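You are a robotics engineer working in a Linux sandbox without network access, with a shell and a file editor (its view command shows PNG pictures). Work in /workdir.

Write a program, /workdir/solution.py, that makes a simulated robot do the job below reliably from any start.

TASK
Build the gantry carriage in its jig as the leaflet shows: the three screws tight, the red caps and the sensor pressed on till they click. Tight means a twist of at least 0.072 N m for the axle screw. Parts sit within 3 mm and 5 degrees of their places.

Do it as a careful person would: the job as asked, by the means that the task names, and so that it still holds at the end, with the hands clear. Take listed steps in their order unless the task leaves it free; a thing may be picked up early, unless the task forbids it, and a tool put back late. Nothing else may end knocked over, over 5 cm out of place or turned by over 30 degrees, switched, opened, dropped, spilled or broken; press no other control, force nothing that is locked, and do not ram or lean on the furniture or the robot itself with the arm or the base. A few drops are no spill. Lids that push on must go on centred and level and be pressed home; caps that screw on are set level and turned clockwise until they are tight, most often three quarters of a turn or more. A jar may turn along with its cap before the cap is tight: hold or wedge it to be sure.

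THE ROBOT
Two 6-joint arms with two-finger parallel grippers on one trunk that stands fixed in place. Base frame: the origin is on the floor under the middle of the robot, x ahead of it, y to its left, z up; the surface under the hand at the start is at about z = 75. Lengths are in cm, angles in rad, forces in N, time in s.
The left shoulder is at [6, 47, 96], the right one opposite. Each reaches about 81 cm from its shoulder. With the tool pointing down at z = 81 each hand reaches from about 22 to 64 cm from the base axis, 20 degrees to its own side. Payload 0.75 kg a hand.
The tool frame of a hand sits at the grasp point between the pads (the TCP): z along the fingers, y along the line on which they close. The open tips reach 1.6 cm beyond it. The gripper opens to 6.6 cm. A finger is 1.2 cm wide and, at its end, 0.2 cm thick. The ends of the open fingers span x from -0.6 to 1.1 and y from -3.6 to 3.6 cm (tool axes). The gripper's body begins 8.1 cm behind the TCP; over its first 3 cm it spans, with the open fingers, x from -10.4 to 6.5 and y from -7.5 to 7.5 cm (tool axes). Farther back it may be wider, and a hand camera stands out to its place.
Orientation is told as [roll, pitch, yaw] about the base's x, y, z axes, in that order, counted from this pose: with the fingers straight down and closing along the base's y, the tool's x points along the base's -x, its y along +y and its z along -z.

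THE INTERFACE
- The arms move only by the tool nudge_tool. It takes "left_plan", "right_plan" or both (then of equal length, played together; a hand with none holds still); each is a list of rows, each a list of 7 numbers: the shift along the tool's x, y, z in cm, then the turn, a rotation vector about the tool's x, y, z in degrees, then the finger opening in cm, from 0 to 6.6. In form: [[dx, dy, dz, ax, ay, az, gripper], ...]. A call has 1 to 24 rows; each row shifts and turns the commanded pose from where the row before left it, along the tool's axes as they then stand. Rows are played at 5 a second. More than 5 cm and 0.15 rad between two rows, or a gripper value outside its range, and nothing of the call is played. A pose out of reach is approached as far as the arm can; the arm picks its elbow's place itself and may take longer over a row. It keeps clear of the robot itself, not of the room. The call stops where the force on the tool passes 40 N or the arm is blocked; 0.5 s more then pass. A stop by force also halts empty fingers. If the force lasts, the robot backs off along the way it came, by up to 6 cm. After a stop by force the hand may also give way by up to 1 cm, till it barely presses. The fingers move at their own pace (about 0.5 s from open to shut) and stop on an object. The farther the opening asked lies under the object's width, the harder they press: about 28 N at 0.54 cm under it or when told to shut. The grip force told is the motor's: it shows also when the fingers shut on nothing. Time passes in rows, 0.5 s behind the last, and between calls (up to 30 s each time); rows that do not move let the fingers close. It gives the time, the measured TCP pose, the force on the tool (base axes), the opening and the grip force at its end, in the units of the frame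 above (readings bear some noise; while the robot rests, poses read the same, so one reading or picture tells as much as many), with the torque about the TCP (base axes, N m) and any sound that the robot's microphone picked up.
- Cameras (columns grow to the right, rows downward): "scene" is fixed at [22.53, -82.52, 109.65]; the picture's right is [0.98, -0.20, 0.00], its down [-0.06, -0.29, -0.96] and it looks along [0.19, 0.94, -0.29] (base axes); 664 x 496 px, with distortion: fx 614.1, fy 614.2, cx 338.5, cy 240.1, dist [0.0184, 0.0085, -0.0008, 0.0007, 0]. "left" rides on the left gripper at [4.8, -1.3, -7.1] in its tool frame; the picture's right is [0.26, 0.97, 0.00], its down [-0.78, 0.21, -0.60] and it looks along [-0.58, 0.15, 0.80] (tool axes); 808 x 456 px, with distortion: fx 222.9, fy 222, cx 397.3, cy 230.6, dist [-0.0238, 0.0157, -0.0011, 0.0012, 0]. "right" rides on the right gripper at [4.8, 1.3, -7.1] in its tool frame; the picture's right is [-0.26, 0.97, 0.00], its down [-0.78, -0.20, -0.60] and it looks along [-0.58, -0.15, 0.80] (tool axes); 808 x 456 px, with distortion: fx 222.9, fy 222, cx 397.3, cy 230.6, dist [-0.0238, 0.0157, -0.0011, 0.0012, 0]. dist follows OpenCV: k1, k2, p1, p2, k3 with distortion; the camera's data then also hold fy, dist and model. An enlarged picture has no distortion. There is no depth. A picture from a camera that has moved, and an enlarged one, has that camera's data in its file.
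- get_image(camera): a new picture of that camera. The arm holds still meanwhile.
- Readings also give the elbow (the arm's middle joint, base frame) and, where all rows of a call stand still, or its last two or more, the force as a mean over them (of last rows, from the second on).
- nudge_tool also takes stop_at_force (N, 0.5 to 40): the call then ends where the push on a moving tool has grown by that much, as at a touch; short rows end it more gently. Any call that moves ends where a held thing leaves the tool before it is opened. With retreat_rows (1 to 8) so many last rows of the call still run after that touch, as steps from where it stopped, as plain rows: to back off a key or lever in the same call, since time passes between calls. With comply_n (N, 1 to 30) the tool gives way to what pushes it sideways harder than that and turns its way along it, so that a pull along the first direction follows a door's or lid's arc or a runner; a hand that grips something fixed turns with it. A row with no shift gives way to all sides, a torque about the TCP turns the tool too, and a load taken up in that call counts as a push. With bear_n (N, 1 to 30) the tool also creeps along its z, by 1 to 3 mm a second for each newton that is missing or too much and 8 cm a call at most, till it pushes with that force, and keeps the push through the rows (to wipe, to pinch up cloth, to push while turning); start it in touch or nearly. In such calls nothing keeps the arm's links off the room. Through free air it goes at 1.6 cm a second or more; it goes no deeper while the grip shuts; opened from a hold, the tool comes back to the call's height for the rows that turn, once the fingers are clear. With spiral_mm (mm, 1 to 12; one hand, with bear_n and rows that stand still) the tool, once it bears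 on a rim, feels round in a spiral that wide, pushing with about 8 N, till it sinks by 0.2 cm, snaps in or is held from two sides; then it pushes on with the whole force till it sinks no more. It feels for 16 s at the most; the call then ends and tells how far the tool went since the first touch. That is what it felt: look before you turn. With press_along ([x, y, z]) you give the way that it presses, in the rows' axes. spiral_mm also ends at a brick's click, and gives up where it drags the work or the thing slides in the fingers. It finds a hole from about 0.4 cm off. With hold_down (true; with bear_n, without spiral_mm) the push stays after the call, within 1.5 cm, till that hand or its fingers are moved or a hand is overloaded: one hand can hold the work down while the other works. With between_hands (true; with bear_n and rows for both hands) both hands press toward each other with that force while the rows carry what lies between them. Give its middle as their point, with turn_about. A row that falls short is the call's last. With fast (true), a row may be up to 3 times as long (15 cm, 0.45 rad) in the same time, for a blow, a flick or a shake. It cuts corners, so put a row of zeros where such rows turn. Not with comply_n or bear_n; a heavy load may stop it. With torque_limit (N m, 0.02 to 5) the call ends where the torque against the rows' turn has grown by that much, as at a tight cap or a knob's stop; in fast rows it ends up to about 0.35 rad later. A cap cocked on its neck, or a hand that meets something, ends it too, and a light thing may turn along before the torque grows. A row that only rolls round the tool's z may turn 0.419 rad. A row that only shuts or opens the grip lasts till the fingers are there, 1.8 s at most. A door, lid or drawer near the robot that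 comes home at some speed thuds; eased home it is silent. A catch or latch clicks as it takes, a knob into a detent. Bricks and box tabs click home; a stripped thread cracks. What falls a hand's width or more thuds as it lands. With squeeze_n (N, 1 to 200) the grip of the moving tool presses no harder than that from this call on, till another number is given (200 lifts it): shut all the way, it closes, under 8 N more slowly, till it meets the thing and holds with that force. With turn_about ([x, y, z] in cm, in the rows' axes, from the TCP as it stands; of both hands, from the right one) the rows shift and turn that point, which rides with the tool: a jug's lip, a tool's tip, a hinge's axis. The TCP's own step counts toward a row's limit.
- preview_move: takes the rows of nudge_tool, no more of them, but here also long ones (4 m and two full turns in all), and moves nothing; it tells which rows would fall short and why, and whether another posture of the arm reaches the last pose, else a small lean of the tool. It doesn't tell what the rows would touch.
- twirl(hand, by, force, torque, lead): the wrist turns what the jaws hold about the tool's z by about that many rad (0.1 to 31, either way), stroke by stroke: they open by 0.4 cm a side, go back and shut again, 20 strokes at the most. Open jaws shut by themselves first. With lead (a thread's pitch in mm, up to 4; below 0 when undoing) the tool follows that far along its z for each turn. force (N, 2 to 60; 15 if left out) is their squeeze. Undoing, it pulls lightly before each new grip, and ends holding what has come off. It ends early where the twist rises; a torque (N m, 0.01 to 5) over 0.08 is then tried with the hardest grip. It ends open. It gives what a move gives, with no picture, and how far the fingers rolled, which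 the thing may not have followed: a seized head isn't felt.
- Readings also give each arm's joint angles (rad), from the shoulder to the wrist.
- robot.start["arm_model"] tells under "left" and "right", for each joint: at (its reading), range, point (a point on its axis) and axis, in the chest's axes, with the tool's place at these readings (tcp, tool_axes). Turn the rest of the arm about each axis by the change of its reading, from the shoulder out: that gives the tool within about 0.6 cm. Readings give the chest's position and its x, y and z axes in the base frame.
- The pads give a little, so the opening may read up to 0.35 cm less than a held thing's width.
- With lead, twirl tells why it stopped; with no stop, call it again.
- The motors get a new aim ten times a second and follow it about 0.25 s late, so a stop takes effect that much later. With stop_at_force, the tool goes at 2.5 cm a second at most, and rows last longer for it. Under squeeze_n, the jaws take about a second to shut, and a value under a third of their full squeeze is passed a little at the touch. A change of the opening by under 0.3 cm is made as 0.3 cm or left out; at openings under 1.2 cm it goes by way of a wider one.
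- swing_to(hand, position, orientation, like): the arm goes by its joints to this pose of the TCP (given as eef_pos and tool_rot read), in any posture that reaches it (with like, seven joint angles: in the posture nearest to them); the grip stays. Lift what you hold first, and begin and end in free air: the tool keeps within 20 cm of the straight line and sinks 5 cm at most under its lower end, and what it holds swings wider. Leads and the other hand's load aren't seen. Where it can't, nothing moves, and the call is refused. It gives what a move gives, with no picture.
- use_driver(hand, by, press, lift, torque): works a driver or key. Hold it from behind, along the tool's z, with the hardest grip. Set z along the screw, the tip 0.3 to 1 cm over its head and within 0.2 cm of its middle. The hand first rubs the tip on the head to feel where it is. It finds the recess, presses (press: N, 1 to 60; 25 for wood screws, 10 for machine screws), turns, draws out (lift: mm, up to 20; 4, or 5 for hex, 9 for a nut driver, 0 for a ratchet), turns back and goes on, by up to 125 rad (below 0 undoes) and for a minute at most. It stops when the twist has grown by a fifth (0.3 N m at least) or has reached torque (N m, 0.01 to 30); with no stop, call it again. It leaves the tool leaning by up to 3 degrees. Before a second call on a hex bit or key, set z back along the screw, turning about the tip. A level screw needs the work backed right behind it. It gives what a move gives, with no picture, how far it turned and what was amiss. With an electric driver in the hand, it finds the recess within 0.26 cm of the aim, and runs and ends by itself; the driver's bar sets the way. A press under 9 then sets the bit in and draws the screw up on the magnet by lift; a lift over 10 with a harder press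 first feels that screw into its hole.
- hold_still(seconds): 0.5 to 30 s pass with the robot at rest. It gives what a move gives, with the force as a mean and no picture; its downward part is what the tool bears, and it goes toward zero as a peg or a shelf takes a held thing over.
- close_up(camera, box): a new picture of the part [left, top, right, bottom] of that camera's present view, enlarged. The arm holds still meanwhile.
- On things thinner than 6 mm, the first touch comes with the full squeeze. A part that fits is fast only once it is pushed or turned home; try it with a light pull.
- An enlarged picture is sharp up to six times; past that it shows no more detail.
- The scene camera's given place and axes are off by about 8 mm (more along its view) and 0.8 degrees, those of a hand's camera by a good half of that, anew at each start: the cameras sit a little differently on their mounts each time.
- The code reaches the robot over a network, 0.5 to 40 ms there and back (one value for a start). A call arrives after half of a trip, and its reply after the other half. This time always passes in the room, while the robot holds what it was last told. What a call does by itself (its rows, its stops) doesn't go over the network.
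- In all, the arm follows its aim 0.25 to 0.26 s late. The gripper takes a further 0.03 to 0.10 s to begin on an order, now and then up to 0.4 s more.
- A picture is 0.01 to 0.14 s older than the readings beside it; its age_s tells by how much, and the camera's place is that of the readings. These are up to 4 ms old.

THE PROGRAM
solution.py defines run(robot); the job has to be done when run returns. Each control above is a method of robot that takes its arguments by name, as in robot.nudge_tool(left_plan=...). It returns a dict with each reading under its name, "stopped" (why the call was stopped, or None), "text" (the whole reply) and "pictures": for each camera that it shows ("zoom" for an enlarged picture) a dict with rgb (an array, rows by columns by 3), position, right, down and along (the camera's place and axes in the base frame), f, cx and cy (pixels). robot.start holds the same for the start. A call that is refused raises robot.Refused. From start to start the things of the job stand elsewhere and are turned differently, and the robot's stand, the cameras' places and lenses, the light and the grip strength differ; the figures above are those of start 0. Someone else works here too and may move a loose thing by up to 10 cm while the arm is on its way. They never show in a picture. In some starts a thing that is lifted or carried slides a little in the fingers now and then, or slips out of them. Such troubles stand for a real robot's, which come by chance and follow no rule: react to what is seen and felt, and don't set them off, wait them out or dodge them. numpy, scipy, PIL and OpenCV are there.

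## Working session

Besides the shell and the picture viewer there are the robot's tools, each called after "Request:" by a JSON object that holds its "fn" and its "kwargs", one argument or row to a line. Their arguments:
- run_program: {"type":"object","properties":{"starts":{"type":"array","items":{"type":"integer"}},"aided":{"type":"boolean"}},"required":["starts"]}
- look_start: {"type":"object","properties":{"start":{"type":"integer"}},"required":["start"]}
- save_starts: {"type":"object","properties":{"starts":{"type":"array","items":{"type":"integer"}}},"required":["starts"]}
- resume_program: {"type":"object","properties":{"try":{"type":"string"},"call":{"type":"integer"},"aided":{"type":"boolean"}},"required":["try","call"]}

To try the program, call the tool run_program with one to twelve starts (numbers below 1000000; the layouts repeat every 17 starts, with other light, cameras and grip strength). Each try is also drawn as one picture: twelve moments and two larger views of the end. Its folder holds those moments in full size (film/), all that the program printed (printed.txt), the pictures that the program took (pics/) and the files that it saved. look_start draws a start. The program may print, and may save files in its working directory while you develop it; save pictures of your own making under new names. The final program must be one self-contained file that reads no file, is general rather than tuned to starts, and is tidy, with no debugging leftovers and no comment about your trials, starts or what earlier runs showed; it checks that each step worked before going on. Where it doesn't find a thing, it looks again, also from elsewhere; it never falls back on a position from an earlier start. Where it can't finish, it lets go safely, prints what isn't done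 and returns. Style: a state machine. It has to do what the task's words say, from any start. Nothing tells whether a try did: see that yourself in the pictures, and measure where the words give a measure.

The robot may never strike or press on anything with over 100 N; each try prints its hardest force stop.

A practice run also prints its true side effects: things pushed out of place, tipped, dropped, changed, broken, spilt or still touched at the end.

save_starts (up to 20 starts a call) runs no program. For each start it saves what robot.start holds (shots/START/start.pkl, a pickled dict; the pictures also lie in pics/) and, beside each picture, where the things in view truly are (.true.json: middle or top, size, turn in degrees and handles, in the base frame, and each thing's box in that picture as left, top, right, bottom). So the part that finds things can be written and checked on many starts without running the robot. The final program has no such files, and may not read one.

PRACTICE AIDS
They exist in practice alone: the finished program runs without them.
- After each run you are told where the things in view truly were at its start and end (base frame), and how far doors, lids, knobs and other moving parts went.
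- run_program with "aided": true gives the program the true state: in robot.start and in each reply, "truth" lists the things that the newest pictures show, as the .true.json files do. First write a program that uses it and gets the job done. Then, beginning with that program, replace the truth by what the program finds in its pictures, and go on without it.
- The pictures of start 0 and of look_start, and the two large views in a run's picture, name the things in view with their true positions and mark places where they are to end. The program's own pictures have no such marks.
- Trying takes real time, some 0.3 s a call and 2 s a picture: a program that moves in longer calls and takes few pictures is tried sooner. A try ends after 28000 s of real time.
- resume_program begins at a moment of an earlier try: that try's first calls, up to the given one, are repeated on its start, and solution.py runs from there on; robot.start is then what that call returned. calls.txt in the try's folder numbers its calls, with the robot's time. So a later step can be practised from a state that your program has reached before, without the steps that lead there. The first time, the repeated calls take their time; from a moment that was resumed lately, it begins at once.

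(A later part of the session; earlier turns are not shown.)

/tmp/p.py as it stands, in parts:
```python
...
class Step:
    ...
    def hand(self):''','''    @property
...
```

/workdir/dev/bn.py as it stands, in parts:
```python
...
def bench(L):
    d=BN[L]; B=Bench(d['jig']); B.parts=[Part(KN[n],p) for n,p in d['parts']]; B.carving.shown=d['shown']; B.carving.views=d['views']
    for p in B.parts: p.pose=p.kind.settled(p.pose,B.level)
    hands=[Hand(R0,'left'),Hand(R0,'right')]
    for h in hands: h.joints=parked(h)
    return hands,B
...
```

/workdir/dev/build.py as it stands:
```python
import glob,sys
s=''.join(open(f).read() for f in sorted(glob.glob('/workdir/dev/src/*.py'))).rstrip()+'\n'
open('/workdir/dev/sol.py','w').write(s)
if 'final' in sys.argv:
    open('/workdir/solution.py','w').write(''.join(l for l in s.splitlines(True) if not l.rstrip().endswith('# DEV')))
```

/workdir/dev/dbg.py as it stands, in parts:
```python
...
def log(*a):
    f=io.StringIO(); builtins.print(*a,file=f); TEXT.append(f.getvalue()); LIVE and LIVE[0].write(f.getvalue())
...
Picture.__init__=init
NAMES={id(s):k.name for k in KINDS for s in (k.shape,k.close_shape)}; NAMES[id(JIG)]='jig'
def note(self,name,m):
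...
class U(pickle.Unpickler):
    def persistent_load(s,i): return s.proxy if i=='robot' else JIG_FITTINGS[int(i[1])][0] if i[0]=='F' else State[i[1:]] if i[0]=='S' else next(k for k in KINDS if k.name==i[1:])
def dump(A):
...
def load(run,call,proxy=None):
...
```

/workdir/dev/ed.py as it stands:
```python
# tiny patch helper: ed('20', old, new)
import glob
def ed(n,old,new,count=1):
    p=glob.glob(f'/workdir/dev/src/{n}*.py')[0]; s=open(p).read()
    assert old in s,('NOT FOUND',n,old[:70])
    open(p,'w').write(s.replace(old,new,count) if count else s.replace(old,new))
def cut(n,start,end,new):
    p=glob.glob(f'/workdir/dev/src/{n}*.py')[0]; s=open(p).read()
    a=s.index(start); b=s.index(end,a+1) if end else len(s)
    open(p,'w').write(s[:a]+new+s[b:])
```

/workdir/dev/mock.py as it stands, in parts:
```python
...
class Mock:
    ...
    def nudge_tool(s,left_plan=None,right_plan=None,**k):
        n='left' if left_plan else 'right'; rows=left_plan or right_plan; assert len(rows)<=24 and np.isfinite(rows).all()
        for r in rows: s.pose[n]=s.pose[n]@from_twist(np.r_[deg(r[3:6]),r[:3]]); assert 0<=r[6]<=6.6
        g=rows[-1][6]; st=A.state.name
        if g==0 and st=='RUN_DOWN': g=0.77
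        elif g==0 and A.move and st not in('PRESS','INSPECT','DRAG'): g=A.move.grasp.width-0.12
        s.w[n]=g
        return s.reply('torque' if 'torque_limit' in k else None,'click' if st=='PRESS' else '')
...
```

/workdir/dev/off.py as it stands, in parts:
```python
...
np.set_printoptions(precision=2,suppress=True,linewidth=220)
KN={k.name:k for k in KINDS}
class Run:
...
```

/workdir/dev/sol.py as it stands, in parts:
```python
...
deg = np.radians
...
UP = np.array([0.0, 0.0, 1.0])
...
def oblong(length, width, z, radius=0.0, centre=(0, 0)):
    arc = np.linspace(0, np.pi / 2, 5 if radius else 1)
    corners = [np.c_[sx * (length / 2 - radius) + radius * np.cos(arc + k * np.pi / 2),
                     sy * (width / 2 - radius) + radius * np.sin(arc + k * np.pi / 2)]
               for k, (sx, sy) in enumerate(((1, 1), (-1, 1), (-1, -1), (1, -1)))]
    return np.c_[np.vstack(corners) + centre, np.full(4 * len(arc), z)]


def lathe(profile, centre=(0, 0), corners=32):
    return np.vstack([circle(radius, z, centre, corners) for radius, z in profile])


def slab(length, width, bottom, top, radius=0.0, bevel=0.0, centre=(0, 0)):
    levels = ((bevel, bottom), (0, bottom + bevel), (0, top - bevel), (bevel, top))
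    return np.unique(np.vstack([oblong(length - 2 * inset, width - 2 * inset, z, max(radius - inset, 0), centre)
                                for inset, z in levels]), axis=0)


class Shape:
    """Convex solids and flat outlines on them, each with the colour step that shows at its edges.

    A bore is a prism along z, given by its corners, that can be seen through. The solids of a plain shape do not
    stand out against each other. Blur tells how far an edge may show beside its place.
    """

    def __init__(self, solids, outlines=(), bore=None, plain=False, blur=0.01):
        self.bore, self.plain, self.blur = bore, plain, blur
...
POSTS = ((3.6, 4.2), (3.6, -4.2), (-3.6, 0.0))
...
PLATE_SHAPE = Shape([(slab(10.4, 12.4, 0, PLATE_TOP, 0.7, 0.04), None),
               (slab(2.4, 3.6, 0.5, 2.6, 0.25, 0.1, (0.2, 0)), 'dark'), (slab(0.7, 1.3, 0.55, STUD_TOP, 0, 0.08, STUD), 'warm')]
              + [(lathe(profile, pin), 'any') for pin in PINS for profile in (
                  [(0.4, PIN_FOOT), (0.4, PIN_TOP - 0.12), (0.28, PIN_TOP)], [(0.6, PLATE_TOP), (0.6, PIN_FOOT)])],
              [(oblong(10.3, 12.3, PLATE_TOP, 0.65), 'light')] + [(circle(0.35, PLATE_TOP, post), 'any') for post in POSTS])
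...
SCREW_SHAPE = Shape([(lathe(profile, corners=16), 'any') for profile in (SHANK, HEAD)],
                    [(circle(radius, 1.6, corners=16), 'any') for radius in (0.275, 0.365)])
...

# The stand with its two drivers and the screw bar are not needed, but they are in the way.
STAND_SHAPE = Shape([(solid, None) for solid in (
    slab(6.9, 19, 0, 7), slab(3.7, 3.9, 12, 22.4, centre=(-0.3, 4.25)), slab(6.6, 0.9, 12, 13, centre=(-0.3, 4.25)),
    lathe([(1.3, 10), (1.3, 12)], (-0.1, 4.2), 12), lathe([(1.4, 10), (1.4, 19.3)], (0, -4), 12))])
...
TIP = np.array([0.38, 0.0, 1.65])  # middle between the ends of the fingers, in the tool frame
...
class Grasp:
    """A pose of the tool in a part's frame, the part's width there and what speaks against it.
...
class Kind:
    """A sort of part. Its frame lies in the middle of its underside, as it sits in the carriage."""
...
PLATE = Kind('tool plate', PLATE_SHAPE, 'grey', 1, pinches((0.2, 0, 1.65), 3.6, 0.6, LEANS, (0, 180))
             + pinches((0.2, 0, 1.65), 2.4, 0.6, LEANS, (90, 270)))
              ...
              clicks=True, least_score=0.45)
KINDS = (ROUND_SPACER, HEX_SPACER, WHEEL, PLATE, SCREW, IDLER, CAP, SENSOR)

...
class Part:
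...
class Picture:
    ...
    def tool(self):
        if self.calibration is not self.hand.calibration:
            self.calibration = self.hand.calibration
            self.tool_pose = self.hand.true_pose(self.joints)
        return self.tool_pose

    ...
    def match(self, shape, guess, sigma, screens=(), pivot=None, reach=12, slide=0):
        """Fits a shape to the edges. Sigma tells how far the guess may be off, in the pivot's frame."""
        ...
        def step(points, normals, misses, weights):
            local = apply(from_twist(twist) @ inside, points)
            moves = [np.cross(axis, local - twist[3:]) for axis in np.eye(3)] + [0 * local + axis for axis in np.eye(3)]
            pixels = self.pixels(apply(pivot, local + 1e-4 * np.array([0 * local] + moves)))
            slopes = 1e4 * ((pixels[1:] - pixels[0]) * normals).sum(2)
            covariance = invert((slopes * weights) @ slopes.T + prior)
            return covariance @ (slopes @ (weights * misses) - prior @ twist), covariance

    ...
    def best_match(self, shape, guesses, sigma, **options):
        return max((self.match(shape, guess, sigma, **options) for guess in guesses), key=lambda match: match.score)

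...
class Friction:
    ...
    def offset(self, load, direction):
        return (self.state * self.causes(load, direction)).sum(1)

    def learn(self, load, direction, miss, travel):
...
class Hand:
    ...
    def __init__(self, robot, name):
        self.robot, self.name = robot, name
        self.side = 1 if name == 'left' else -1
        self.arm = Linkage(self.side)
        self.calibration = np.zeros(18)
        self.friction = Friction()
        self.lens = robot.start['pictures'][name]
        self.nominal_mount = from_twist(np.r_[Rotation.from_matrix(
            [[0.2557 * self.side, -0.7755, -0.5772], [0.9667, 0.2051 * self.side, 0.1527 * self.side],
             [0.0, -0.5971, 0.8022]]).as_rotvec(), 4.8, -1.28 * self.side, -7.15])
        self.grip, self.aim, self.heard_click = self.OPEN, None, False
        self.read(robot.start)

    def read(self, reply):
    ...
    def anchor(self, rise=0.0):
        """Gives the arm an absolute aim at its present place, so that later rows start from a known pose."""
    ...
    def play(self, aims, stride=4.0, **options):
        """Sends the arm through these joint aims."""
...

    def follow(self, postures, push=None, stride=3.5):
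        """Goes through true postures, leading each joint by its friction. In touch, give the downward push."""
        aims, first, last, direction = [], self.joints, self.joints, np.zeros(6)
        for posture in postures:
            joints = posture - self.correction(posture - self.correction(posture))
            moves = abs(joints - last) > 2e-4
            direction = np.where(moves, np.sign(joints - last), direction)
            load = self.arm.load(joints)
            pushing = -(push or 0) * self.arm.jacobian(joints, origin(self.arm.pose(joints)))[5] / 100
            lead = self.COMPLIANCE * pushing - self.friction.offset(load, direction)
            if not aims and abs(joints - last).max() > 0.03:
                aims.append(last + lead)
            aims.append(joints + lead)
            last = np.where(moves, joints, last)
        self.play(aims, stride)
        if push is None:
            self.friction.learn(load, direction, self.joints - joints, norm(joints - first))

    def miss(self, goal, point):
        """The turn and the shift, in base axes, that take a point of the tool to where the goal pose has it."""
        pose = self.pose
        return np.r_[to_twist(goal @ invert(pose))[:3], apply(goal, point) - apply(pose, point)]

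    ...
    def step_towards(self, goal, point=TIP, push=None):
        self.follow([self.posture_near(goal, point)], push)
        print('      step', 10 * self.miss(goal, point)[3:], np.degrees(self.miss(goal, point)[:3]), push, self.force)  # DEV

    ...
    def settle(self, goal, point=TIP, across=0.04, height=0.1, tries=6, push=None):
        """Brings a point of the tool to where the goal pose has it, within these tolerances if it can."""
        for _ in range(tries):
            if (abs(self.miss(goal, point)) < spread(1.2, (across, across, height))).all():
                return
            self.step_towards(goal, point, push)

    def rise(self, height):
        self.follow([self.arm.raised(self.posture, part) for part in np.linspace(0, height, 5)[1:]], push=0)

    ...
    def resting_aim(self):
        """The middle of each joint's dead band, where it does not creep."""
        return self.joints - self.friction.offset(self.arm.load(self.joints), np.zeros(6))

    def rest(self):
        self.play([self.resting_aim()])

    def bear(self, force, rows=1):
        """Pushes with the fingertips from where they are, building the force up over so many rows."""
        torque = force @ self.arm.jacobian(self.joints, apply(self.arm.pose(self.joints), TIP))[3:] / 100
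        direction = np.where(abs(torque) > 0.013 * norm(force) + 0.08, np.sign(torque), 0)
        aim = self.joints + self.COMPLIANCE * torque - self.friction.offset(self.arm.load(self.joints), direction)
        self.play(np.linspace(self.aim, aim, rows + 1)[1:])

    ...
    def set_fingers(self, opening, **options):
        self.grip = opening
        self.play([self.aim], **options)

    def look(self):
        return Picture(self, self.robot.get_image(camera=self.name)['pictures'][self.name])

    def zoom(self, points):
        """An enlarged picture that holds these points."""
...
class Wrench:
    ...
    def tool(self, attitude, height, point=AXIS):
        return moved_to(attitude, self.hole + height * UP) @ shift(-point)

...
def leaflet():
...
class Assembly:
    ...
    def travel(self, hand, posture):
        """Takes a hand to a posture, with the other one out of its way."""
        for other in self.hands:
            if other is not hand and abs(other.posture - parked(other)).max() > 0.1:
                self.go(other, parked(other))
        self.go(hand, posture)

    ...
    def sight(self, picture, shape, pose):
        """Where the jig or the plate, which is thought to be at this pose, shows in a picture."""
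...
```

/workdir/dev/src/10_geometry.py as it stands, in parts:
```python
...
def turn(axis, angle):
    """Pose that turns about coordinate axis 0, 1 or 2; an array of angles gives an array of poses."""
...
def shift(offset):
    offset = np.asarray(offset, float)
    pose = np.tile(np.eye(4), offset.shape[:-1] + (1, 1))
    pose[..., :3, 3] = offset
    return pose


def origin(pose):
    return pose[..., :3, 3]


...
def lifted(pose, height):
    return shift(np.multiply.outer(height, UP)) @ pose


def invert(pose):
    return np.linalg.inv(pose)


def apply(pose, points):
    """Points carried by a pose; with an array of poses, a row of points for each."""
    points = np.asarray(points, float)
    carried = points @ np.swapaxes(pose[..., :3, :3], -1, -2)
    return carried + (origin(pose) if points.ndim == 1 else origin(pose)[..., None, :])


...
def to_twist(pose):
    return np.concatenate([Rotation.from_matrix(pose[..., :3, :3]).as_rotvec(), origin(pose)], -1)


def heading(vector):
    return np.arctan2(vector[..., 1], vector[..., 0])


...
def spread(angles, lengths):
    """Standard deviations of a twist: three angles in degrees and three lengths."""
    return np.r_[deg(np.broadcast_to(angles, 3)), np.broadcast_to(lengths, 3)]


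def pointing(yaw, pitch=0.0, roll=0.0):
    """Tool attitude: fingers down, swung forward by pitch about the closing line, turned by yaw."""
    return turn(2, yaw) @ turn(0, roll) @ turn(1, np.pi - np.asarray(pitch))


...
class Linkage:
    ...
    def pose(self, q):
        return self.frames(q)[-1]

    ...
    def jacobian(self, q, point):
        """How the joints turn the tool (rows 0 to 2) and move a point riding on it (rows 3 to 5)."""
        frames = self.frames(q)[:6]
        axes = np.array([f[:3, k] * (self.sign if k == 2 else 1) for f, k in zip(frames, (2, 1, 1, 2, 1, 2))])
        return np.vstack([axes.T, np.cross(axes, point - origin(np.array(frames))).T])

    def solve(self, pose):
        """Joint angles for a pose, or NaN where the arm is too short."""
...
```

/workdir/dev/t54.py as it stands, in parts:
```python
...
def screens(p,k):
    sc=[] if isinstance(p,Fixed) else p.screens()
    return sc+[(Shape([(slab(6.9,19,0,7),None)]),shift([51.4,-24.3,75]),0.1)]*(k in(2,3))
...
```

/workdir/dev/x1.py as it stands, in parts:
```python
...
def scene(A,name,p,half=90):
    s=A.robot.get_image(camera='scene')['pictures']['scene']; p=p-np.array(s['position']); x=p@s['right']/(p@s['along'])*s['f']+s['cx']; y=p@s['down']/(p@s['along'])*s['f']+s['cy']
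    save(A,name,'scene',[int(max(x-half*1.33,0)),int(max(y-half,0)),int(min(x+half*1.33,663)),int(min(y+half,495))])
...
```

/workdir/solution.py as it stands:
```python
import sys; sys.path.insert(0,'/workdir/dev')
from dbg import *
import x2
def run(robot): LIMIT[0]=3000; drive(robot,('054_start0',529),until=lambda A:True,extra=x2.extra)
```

```bash
cd /workdir/dev; python3 - <<'E'
from ed import *
ed('20','''class Shape:''','''def rounded_bar(width, bottom, top, radius):
    return np.vstack([oblong(*2 * [width - 2 * radius * (1 - np.cos(a))], z, max(radius * np.cos(a), 1e-3))
                      for a in np.linspace(0, np.pi / 2, 4)
                      for z in (bottom + radius * (1 - np.sin(a)), top - radius * (1 - np.sin(a)))])


class Shape:''')
ed('20','''# The stand with its two drivers and the screw bar are not needed, but they are in the way.
''','''# The electric driver's frame lies at its tip. The red end of its bar points along -x.
DRIVER_SHAPE = Shape([(lathe([(0.09, 0), (0.3, 0.78), (0.3, 2.4)]), 'any'), (lathe([(0.34, 2.36), (0.34, 8.8)]), 'any'),
                      (lathe([(0.81, 8.72), (1.46, 9.47), (1.46, 11.4)]), 'dark'),
                      (slab(3.12, 0.8, 9.88, 10.82, 0, 0.04, (-1.56, 0)), 'red'), (rounded_bar(4.25, 11.3, 22.3, 0.62), 'warm')])

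# The stand with its two drivers and the screw bar are fitted beside the jig.
''')
ed('40',"self.grip, self.aim, self.heard_click = self.OPEN, None, False","self.grip, self.aim, self.heard_click, self.payload = self.OPEN, None, False, 0.0")
ed('40','''    def follow(self, postures, push=None, stride=3.5):''','''    def torques(self, joints, force):
        """What the joints need for a force at the fingertips."""
        return force @ self.arm.jacobian(joints, apply(self.arm.pose(joints), TIP))[3:] / 100

    def lead(self, joints, direction, force=0.0):
        """How far the joints must be aimed beyond their place to get there in this direction and exert a force."""
        return (self.COMPLIANCE * self.torques(joints, force + self.payload * UP)
                - self.friction.offset(self.arm.load(joints), direction))

    def follow(self, postures, push=None, stride=3.5):''')
ed('40','''            load = self.arm.load(joints)
            pushing = -(push or 0) * self.arm.jacobian(joints, origin(self.arm.pose(joints)))[5] / 100
            lead = self.COMPLIANCE * pushing - self.friction.offset(load, direction)
''','''            lead = self.lead(joints, direction, -(push or 0) * UP)
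''')
ed('40',"self.friction.learn(load, direction,","self.friction.learn(self.arm.load(joints), direction,")
ed('40',"return self.joints - self.friction.offset(self.arm.load(self.joints), np.zeros(6))","return self.joints + self.lead(self.joints, np.zeros(6))")
ed('40','''        torque = force @ self.arm.jacobian(self.joints, apply(self.arm.pose(self.joints), TIP))[3:] / 100
''','''        torque = self.torques(self.joints, force)
''')
ed('40','''        aim = self.joints + self.COMPLIANCE * torque - self.friction.offset(self.arm.load(self.joints), direction)
        self.play(np.linspace(self.aim, aim, rows + 1)[1:])''','''        self.play(np.linspace(self.aim, self.joints + self.lead(self.joints, direction, force), rows + 1)[1:])''')
ed('25','''KINDS = (''','''# The driver is held from the side with the camera on top, which lets the right hand reach every screw and see the tip.
DRIVER = Kind('electric driver', DRIVER_SHAPE, 'orange', 1,
              [Grasp(shift([0.6, 0, 16.6]) @ pointing(0, np.pi / 2) @ turn(2, np.pi) @ shift(-TIP), 4.25, 0.0)])
KINDS = (''')
E
python3 build.py
sed -i "s/NAMES={id(s):k.name for k in KINDS /NAMES={id(s):k.name for k in (*KINDS,DRIVER) /; s/next(k for k in KINDS if k.name==i\[1:\])/next(k for k in (*KINDS,DRIVER) if k.name==i[1:])/" dbg.py; sed -i "s/KN={k.name:k for k in KINDS}/KN={k.name:k for k in (*KINDS,DRIVER)}/" off.py
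cat > x3.py <<'E'
from x1 import *
G=DRIVER.grasps[0].pose
def see(A,h,guess,held=True):
    pic=h.look(); stand=[] if held else [(Shape([(slab(6.9,19,0,7),None)]),A.bench.fittings[STAND_SHAPE],0.1)]
    piv=guess@shift(16.6*UP); sig=spread((0.5,3,0.5),(0.5,0.05,0.7)) if held else spread(1.5,1.0)
    m=pic.match(DRIVER_SHAPE,guess,sig,screens=pic.screens()+stand,slide=20,reach=8,pivot=piv)
    log('driver %.2f'%m.score,to_twist(invert(guess)@m.pose)*np.r_[[57.3]*3,1,1,1])
    return pic,m
def pickup(A):
    h=A.hands[1]; A.hand.rise(2); A.move=None; A.hand=h; B=A.bench
    home=B.jig@shift([12,-20.8,0.5]); h.grip=6.6
    A.travel(h,h.arm.solve(shift([-7,0,0])@home@G))
    home=see(A,h,home,False)[1].pose
    h.follow(h.arm.solve(shift(np.outer([-5,-3,-1.5,0],[1,0,0]))@home@G)); h.settle(home@G,across=.1,height=.2)
    h.set_fingers(0.); A.in_hand=invert(h.pose)@home; h.payload=3.
    h.follow(h.arm.solve(lifted(h.pose,np.arange(1,9.))),push=0); log(h.force); h.rest()
    pic,m=see(A,h,h.pose@A.in_hand); A.in_hand=invert(pic.tool)@m.pose
    A.part=Part(DRIVER,home,True); B.parts.append(A.part)
    h.follow([h.arm.solve(shift([-7,0,0])@h.pose)])
    return h,home
def aim(A,h,k,hover=1.0):
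    plate=next(p.pose for p in A.bench.parts if p.kind is PLATE); S=list(leaflet()); A.step=next(s for s in S if s.gap==0 and (origin(s.place)[:2]==POSTS[k]).all())
    top=apply(plate,[*POSTS[k],1.6-0.15]); yaw=heading(top-h.arm.shoulder)-deg(25)
    A.travel(h,h.arm.solve(shift(top+2*UP)@turn(2,yaw)@invert(A.in_hand)))
    pic,m=see(A,h,h.pose@A.in_hand); A.in_hand=invert(pic.tool)@m.pose
    A.plate=A.sight(pic,PLATE_SHAPE,plate); top=apply(A.plate,[*POSTS[k],1.6-0.15])
    goal=lambda z: shift(top+z*UP)@turn(2,yaw)@invert(A.in_hand)
    h.settle(goal(hover+.5),origin(A.in_hand),across=.1,height=.2,tries=3); h.rest()
    z=h.zoom(np.vstack([top+lathe([(1.2,-1),(1.2,4)])]))
    m=z.match(DRIVER_SHAPE,z.tool@A.in_hand,spread((0.3,0.3,0.2),0.03),reach=8,pivot=z.tool@A.in_hand@shift(10*UP)); log('tip %.2f'%m.score,10*(origin(m.pose)-origin(z.tool@A.in_hand))); A.in_hand=invert(z.tool)@m.pose
    start=A.plate@A.step.place
    m=z.best_match(SCREW_SHAPE,lifted(start,-np.linspace(0,.5,4)),spread(1,(.08,.08,.2)),screens=[(DRIVER_SHAPE,m.pose,0.05),(PLATE_SHAPE,A.plate,0)],reach=8,slide=10)
    log('head %.2f'%m.score,origin(invert(start)@m.pose)); top=apply(m.pose,[0,0,1.6])
    return goal,top
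def brief(r): return [l for l in r['text'].splitlines() if not l.startswith(('left_','chest','right_joint','right_elbow','right_tool_rot','right_grip'))]
def extra(A):
    h,home=pickup(A)
    for k in (1,0):
        goal,top=aim(A,h,k); tip=origin(A.in_hand)
        h.settle(goal(.25),tip,across=.05,height=.12,tries=6); scene(A,'a%d'%k,top,42); h.zoom(top+lathe([(1.2,-1),(1.2,3)]))
        h.step_towards(goal(-.15),tip,push=0); h.step_towards(goal(-.3),tip,push=2); scene(A,'b%d'%k,top,42); h.zoom(top+lathe([(1.2,-1),(1.2,3)]))
        for n in ((6,12,12,12) if k==1 else (15,15,15)):
            r=A.robot.nudge_tool(right_plan=[[0]*7]*12,bear_n=n,press_along=[-1,0,0]); h.read(r); log(n,10*h.miss(goal(0),tip)[3:],brief(r))
        scene(A,'c%d'%k,top,42); h.zoom(top+lathe([(1.2,-1),(1.2,3)]))
        h.anchor(); h.rise(2); h.rest()
E
sed -i 's/x2/x3/g' ../solution.py
```

```text
(no output)
```

Request:
{"fn": "resume_program", "kwargs": {
  "try": "054_start0",
  "call": 529
}}

```text
start 0: the program ran to its end; ended at 661 s after 68 calls; force stops 0; side effects: gc tools power is still touched; picture: runs/057_start0/film.png
truly, at the start (base frame, cm): round spacer middle [55.0, -5.9, 75.5], turned -25.0 degrees; round spacer middle [23.6, 1.4, 75.5], turned 62.0 degrees; hexagon spacer middle [45.6, 23.1, 75.5], turned 127.0 degrees; round spacer middle [52.0, 10.8, 75.5], turned 9.0 degrees; round spacer middle [37.6, 21.7, 75.5], turned -128.0 degrees; hexagon spacer middle [37.7, 13.6, 75.5], turned -111.0 degrees; guide wheel middle [56.5, -0.2, 75.5], turned 72.0 degrees; guide wheel middle [54.5, 32.7, 75.5], turned 161.0 degrees; guide wheel middle [34.5, 42.1, 75.5], turned 52.0 degrees; tool plate middle [28.4, 22.1, 76.6], turned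 -91.0 degrees; belt idler middle [32.5, -26.4, 75.7], turned -123.0 degrees; belt idler middle [36.9, -11.9, 75.7], turned 161.0 degrees; axle screw middle [49.8, -12.3, 75.3], turned -17.0 degrees; axle screw middle [31.9, -10.8, 75.3], turned 104.0 degrees; axle screw middle [27.5, -23.8, 75.3], turned -41.0 degrees; idler cap middle [46.5, 17.0, 75.5], turned 5.0 degrees
truly, at the end (base frame, cm): round spacer middle [23.6, 1.4, 75.5], turned 62.0 degrees; hexagon spacer middle [45.6, 23.1, 75.5], turned 127.0 degrees; round spacer middle [52.0, 10.8, 75.5], turned 9.0 degrees; round spacer middle [37.6, 21.7, 75.5], turned -128.0 degrees; hexagon spacer middle [37.7, 13.6, 75.5], turned -111.0 degrees; guide wheel middle [56.5, -0.2, 75.5], turned 72.0 degrees; guide wheel middle [54.5, 32.7, 75.5], turned 161.0 degrees; guide wheel middle [34.5, 42.1, 75.5], turned 52.0 degrees; tool plate middle [39.5, 0.8, 81.0], turned -90.0 degrees; belt idler middle [32.5, -26.4, 75.7], turned -123.0 degrees; belt idler middle [36.9, -11.9, 75.7], turned 161.0 degrees; axle screw middle [35.9, 0.8, 80.1], turned -107.0 degrees; axle screw middle [43.1, -3.4, 79.8], turned 169.0 degrees; axle screw middle [43.1, 5.0, 79.8], turned 92.0 degrees; idler cap middle [46.5, 17.0, 75.5], turned 5.0 degrees; idler cap middle [35.0, -35.3, 75.5], turned 151.0 degrees
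left 8 NEXT_STEP calls 597 cpu 3 wall 103 recov 0 | pic #11
```

```bash
cd /workdir/dev; cut -c1-420 ../runs/057_start0/log.txt
```

```text
EXTRA call 529
      way [[36.0, 1.0, 87.0], [29.0, 45.0, 103.0], [29.0, 45.0, 103.0]] 3.5
      way [[29.0, -45.0, 103.0], [43.0, -20.0, 92.0], [43.0, -20.0, 92.0]] 3.5
      pic #0
driver 0.98 [ 0.09 -0.92  0.14  0.42  0.16 -0.05]
[-0.6  0.2 -9.5]
      pic #1
driver 0.93 [-0.33  1.02  0.24 -0.47 -0.02  0.03]
      way [[44.0, -20.0, 100.0], [42.0, -4.0, 99.0], [42.0, -4.0, 99.0]] 3.5
      pic #2
driver 0.90 [-0.03 -0.04  0.23  0.01 -0.01  0.  ]
    support 0.95 [-2.12 -0.89  1.88] [-0.02 -0.23 -0.04]
      step [-0.88 -0.74  1.55] [0.5  0.15 0.33] None [-1.4 -3.8 -0.4]
      pic #3
tip 0.88 [-0.86 -0.74  0.13]
head 0.91 [-0.02 -0.02  0.01]
      step [-1.15 -0.75 -0.88] [-0.06  0.31  0.63] None [0.6 1.4 0. ]
      step [-1.13  2.08  1.37] [0.83 0.22 0.75] None [-0.6 -1.9 -4.7]
      step [0.01 0.46 1.05] [0.61 0.01 0.28] None [ 0.7  4.9 -8.1]
      pic #4
      step [ 0.04 -1.   -0.81] [ 0.19 -0.02  0.35] 0 [-3.1 -2.5 -0.4]
      step [-1.03  0.11 -0.4 ] [-0.26 -0.23 -0.14] 2 [ 0.7  2.8 -1.8]
      pic #5
6 [-4.57 -2.23  7.89] ['time_s: 628.5', 'right_eef_pos: [40.96, -1.93, 96.74]', 'right_contact_force: [-3.3, -5.4, 6.7]', 'right_mean force: [-2.27, -1.03, 4.09]', 'right_ft_torque: [-0.28, 0.28, 0.0]', 'right_width: 4.18', "right joints allow a turn about the tool's z of: [3.491, -2.618]"]
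12 [-8.17 -3.17 10.1 ] ['time_s: 631.4', 'right_eef_pos: [41.1, -1.96, 96.49]', 'right_contact_force: [-4.0, -5.6, 10.6]', 'right_mean force: [-4.23, -5.32, 9.37]', 'right_ft_torque: [-0.3, 0.23, -0.01]', 'right_width: 4.18', "right joints allow a turn about the tool's z of: [3.491, -2.618]"]
      !! 563  ['heard: click']
12 [-9.57 -4.03 12.65] ['time_s: 634.3', 'right_eef_pos: [41.18, -1.91, 96.22]', 'right_contact_force: [-2.4, -3.9, 10.8]', 'right_mean force: [-3.46, -5.07, 10.05]', 'right_ft_torque: [-0.26, -0.06, 0.09]', 'right_width: 4.18', "right joints allow a turn about the tool's z of: [3.491, -2.618]", 'heard: click']
12 [-10.85  -4.28  12.65] ['time_s: 637.2', 'right_eef_pos: [41.28, -1.98, 96.21]', 'right_contact_force: [-2.4, -4.2, 11.3]', 'right_mean force: [-2.79, -4.22, 10.8]', 'right_ft_torque: [-0.22, 0.19, 0.06]', 'right_width: 4.18', "right joints allow a turn about the tool's z of: [3.491, -2.618]"]
      pic #6
      way [[43.0, -4.0, 98.0], [42.0, 5.0, 99.0], [42.0, 5.0, 99.0]] 3.5
      pic #7
driver 0.93 [ 0.31  2.54  0.28 -0.72  0.09  0.05]
    support 0.94 [-1.23 -1.11  3.17] [ 0.16 -0.15 -0.04]
      step [-1.41 -0.08 -4.15] [-0.23 -0.1   0.03] None [ 0.2  0.  -0.7]
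      step [ 0.07 -0.47 -2.17] [-0.05 -0.38 -0.37] None [-0.3  3.1 -1.5]
      step [ 1.01 -0.34 -1.06] [-0.11 -0.6  -0.37] None [ 0.6  3.1 -1.8]
      pic #8
tip 0.88 [-0.95 -0.76  0.17]
head 0.91 [-0.01 -0.05 -0.24]
      step [0.59 1.15 1.46] [ 0.3  -0.76 -0.15] None [-2.2 -4.7  0.2]
      step [-0.35  0.48 -0.22] [ 0.02 -0.34 -0.26] None [ 1.2  4.8 -5.4]
      pic #9
      step [-0.17 -1.35 -2.64] [-0.38 -0.15 -0.48] 0 [ 0.4  1.3 -0.8]
      step [-0.11  0.13  1.53] [-0.01 -0.19 -0.33] 2 [-0.9 -1.4  2.3]
      pic #10
15 [-7.73 -4.08  9.02] ['time_s: 652.2', 'right_eef_pos: [40.85, 6.42, 96.42]', 'right_contact_force: [-4.0, -6.6, 12.8]', 'right_mean force: [-3.54, -5.95, 9.72]', 'right_ft_torque: [-0.39, 0.13, -0.01]', 'right_width: 4.18', "right joints allow a turn about the tool's z of: [3.491, -2.443]"]
      !! 590  ['heard: click']
15 [-10.03  -5.34  12.02] ['time_s: 655.2', 'right_eef_pos: [40.99, 6.49, 96.1]', 'right_contact_force: [-4.0, -5.3, 13.0]', 'right_mean force: [-3.41, -6.04, 12.45]', 'right_ft_torque: [-0.37, 0.05, 0.23]', 'right_width: 4.18', "right joints allow a turn about the tool's z of: [3.491, -2.443]", 'heard: click']
15 [-11.87  -6.46  11.95] ['time_s: 658.1', 'right_eef_pos: [41.16, 6.47, 96.1]', 'right_contact_force: [-0.8, -3.8, 13.6]', 'right_mean force: [-2.48, -4.44, 12.78]', 'right_ft_torque: [-0.18, 0.06, 0.09]', 'right_width: 4.18', "right joints allow a turn about the tool's z of: [3.491, -2.443]"]
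      pic #11
```

```bash
cd /workdir/dev; wc -l src/*.py; cat x3.py; cat rs; cat build.py
```

```text
   177 src/10_geometry.py
   170 src/20_shapes.py
    99 src/25_kinds.py
   248 src/30_pictures.py
   223 src/40_hand.py
    59 src/50_calibration.py
   168 src/60_bench.py
    97 src/65_room.py
   186 src/70_plan.py
    97 src/75_wrench.py
    83 src/80_survey.py
    35 src/85_steps.py
   543 src/90_assembly.py
  2185 total
from x1 import *
G=DRIVER.grasps[0].pose
def see(A,h,guess,held=True):
    pic=h.look(); stand=[] if held else [(Shape([(slab(6.9,19,0,7),None)]),A.bench.fittings[STAND_SHAPE],0.1)]
    piv=guess@shift(16.6*UP); sig=spread((0.5,3,0.5),(0.5,0.05,0.7)) if held else spread(1.5,1.0)
    m=pic.match(DRIVER_SHAPE,guess,sig,screens=pic.screens()+stand,slide=20,reach=8,pivot=piv)
    log('driver %.2f'%m.score,to_twist(invert(guess)@m.pose)*np.r_[[57.3]*3,1,1,1])
    return pic,m
def pickup(A):
    h=A.hands[1]; A.hand.rise(2); A.move=None; A.hand=h; B=A.bench
    home=B.jig@shift([12,-20.8,0.5]); h.grip=6.6
    A.travel(h,h.arm.solve(shift([-7,0,0])@home@G))
    home=see(A,h,home,False)[1].pose
    h.follow(h.arm.solve(shift(np.outer([-5,-3,-1.5,0],[1,0,0]))@home@G)); h.settle(home@G,across=.1,height=.2)
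    h.set_fingers(0.); A.in_hand=invert(h.pose)@home; h.payload=3.
    h.follow(h.arm.solve(lifted(h.pose,np.arange(1,9.))),push=0); log(h.force); h.rest()
    pic,m=see(A,h,h.pose@A.in_hand); A.in_hand=invert(pic.tool)@m.pose
    A.part=Part(DRIVER,home,True); B.parts.append(A.part)
    h.follow([h.arm.solve(shift([-7,0,0])@h.pose)])
    return h,home
def aim(A,h,k,hover=1.0):
    plate=next(p.pose for p in A.bench.parts if p.kind is PLATE); S=list(leaflet()); A.step=next(s for s in S if s.gap==0 and (origin(s.place)[:2]==POSTS[k]).all())
    top=apply(plate,[*POSTS[k],1.6-0.15]); yaw=heading(top-h.arm.shoulder)-deg(25)
    A.travel(h,h.arm.solve(shift(top+2*UP)@turn(2,yaw)@invert(A.in_hand)))
    pic,m=see(A,h,h.pose@A.in_hand); A.in_hand=invert(pic.tool)@m.pose
    A.plate=A.sight(pic,PLATE_SHAPE,plate); top=apply(A.plate,[*POSTS[k],1.6-0.15])
    goal=lambda z: shift(top+z*UP)@turn(2,yaw)@invert(A.in_hand)
    h.settle(goal(hover+.5),origin(A.in_hand),across=.1,height=.2,tries=3); h.rest()
    z=h.zoom(np.vstack([top+lathe([(1.2,-1),(1.2,4)])]))
    m=z.match(DRIVER_SHAPE,z.tool@A.in_hand,spread((0.3,0.3,0.2),0.03),reach=8,pivot=z.tool@A.in_hand@shift(10*UP)); log('tip %.2f'%m.score,10*(origin(m.pose)-origin(z.tool@A.in_hand))); A.in_hand=invert(z.tool)@m.pose
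    start=A.plate@A.step.place
    m=z.best_match(SCREW_SHAPE,lifted(start,-np.linspace(0,.5,4)),spread(1,(.08,.08,.2)),screens=[(DRIVER_SHAPE,m.pose,0.05),(PLATE_SHAPE,A.plate,0)],reach=8,slide=10)
    log('head %.2f'%m.score,origin(invert(start)@m.pose)); top=apply(m.pose,[0,0,1.6])
    return goal,top
def brief(r): return [l for l in r['text'].splitlines() if not l.startswith(('left_','chest','right_joint','right_elbow','right_tool_rot','right_grip'))]
def extra(A):
    h,home=pickup(A)
    for k in (1,0):
        goal,top=aim(A,h,k); tip=origin(A.in_hand)
        h.settle(goal(.25),tip,across=.05,height=.12,tries=6); scene(A,'a%d'%k,top,42); h.zoom(top+lathe([(1.2,-1),(1.2,3)]))
        h.step_towards(goal(-.15),tip,push=0); h.step_towards(goal(-.3),tip,push=2); scene(A,'b%d'%k,top,42); h.zoom(top+lathe([(1.2,-1),(1.2,3)]))
        for n in ((6,12,12,12) if k==1 else (15,15,15)):
            r=A.robot.nudge_tool(right_plan=[[0]*7]*12,bear_n=n,press_along=[-1,0,0]); h.read(r); log(n,10*h.miss(goal(0),tip)[3:],brief(r))
        scene(A,'c%d'%k,top,42); h.zoom(top+lathe([(1.2,-1),(1.2,3)]))
        h.anchor(); h.rise(2); h.rest()
#!/bin/bash
# rs RUN CALL 'until-expression' 'statement run first'
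cd /workdir; python3 dev/build.py
if [ "$1" = 0 ]; then R=None; else R="('$1',$2)"; fi
cat > solution.py <<EOT
import sys; sys.path.insert(0,'/workdir/dev')
from dbg import *
def pre(A): ${4:-pass}
def run(robot): drive(robot,$R,until=lambda A:${3:-False},pre=pre)
EOT
import glob,sys
s=''.join(open(f).read() for f in sorted(glob.glob('/workdir/dev/src/*.py'))).rstrip()+'\n'
open('/workdir/dev/sol.py','w').write(s)
if 'final' in sys.argv:
    open('/workdir/solution.py','w').write(''.join(l for l in s.splitlines(True) if not l.rstrip().endswith('# DEV')))
```

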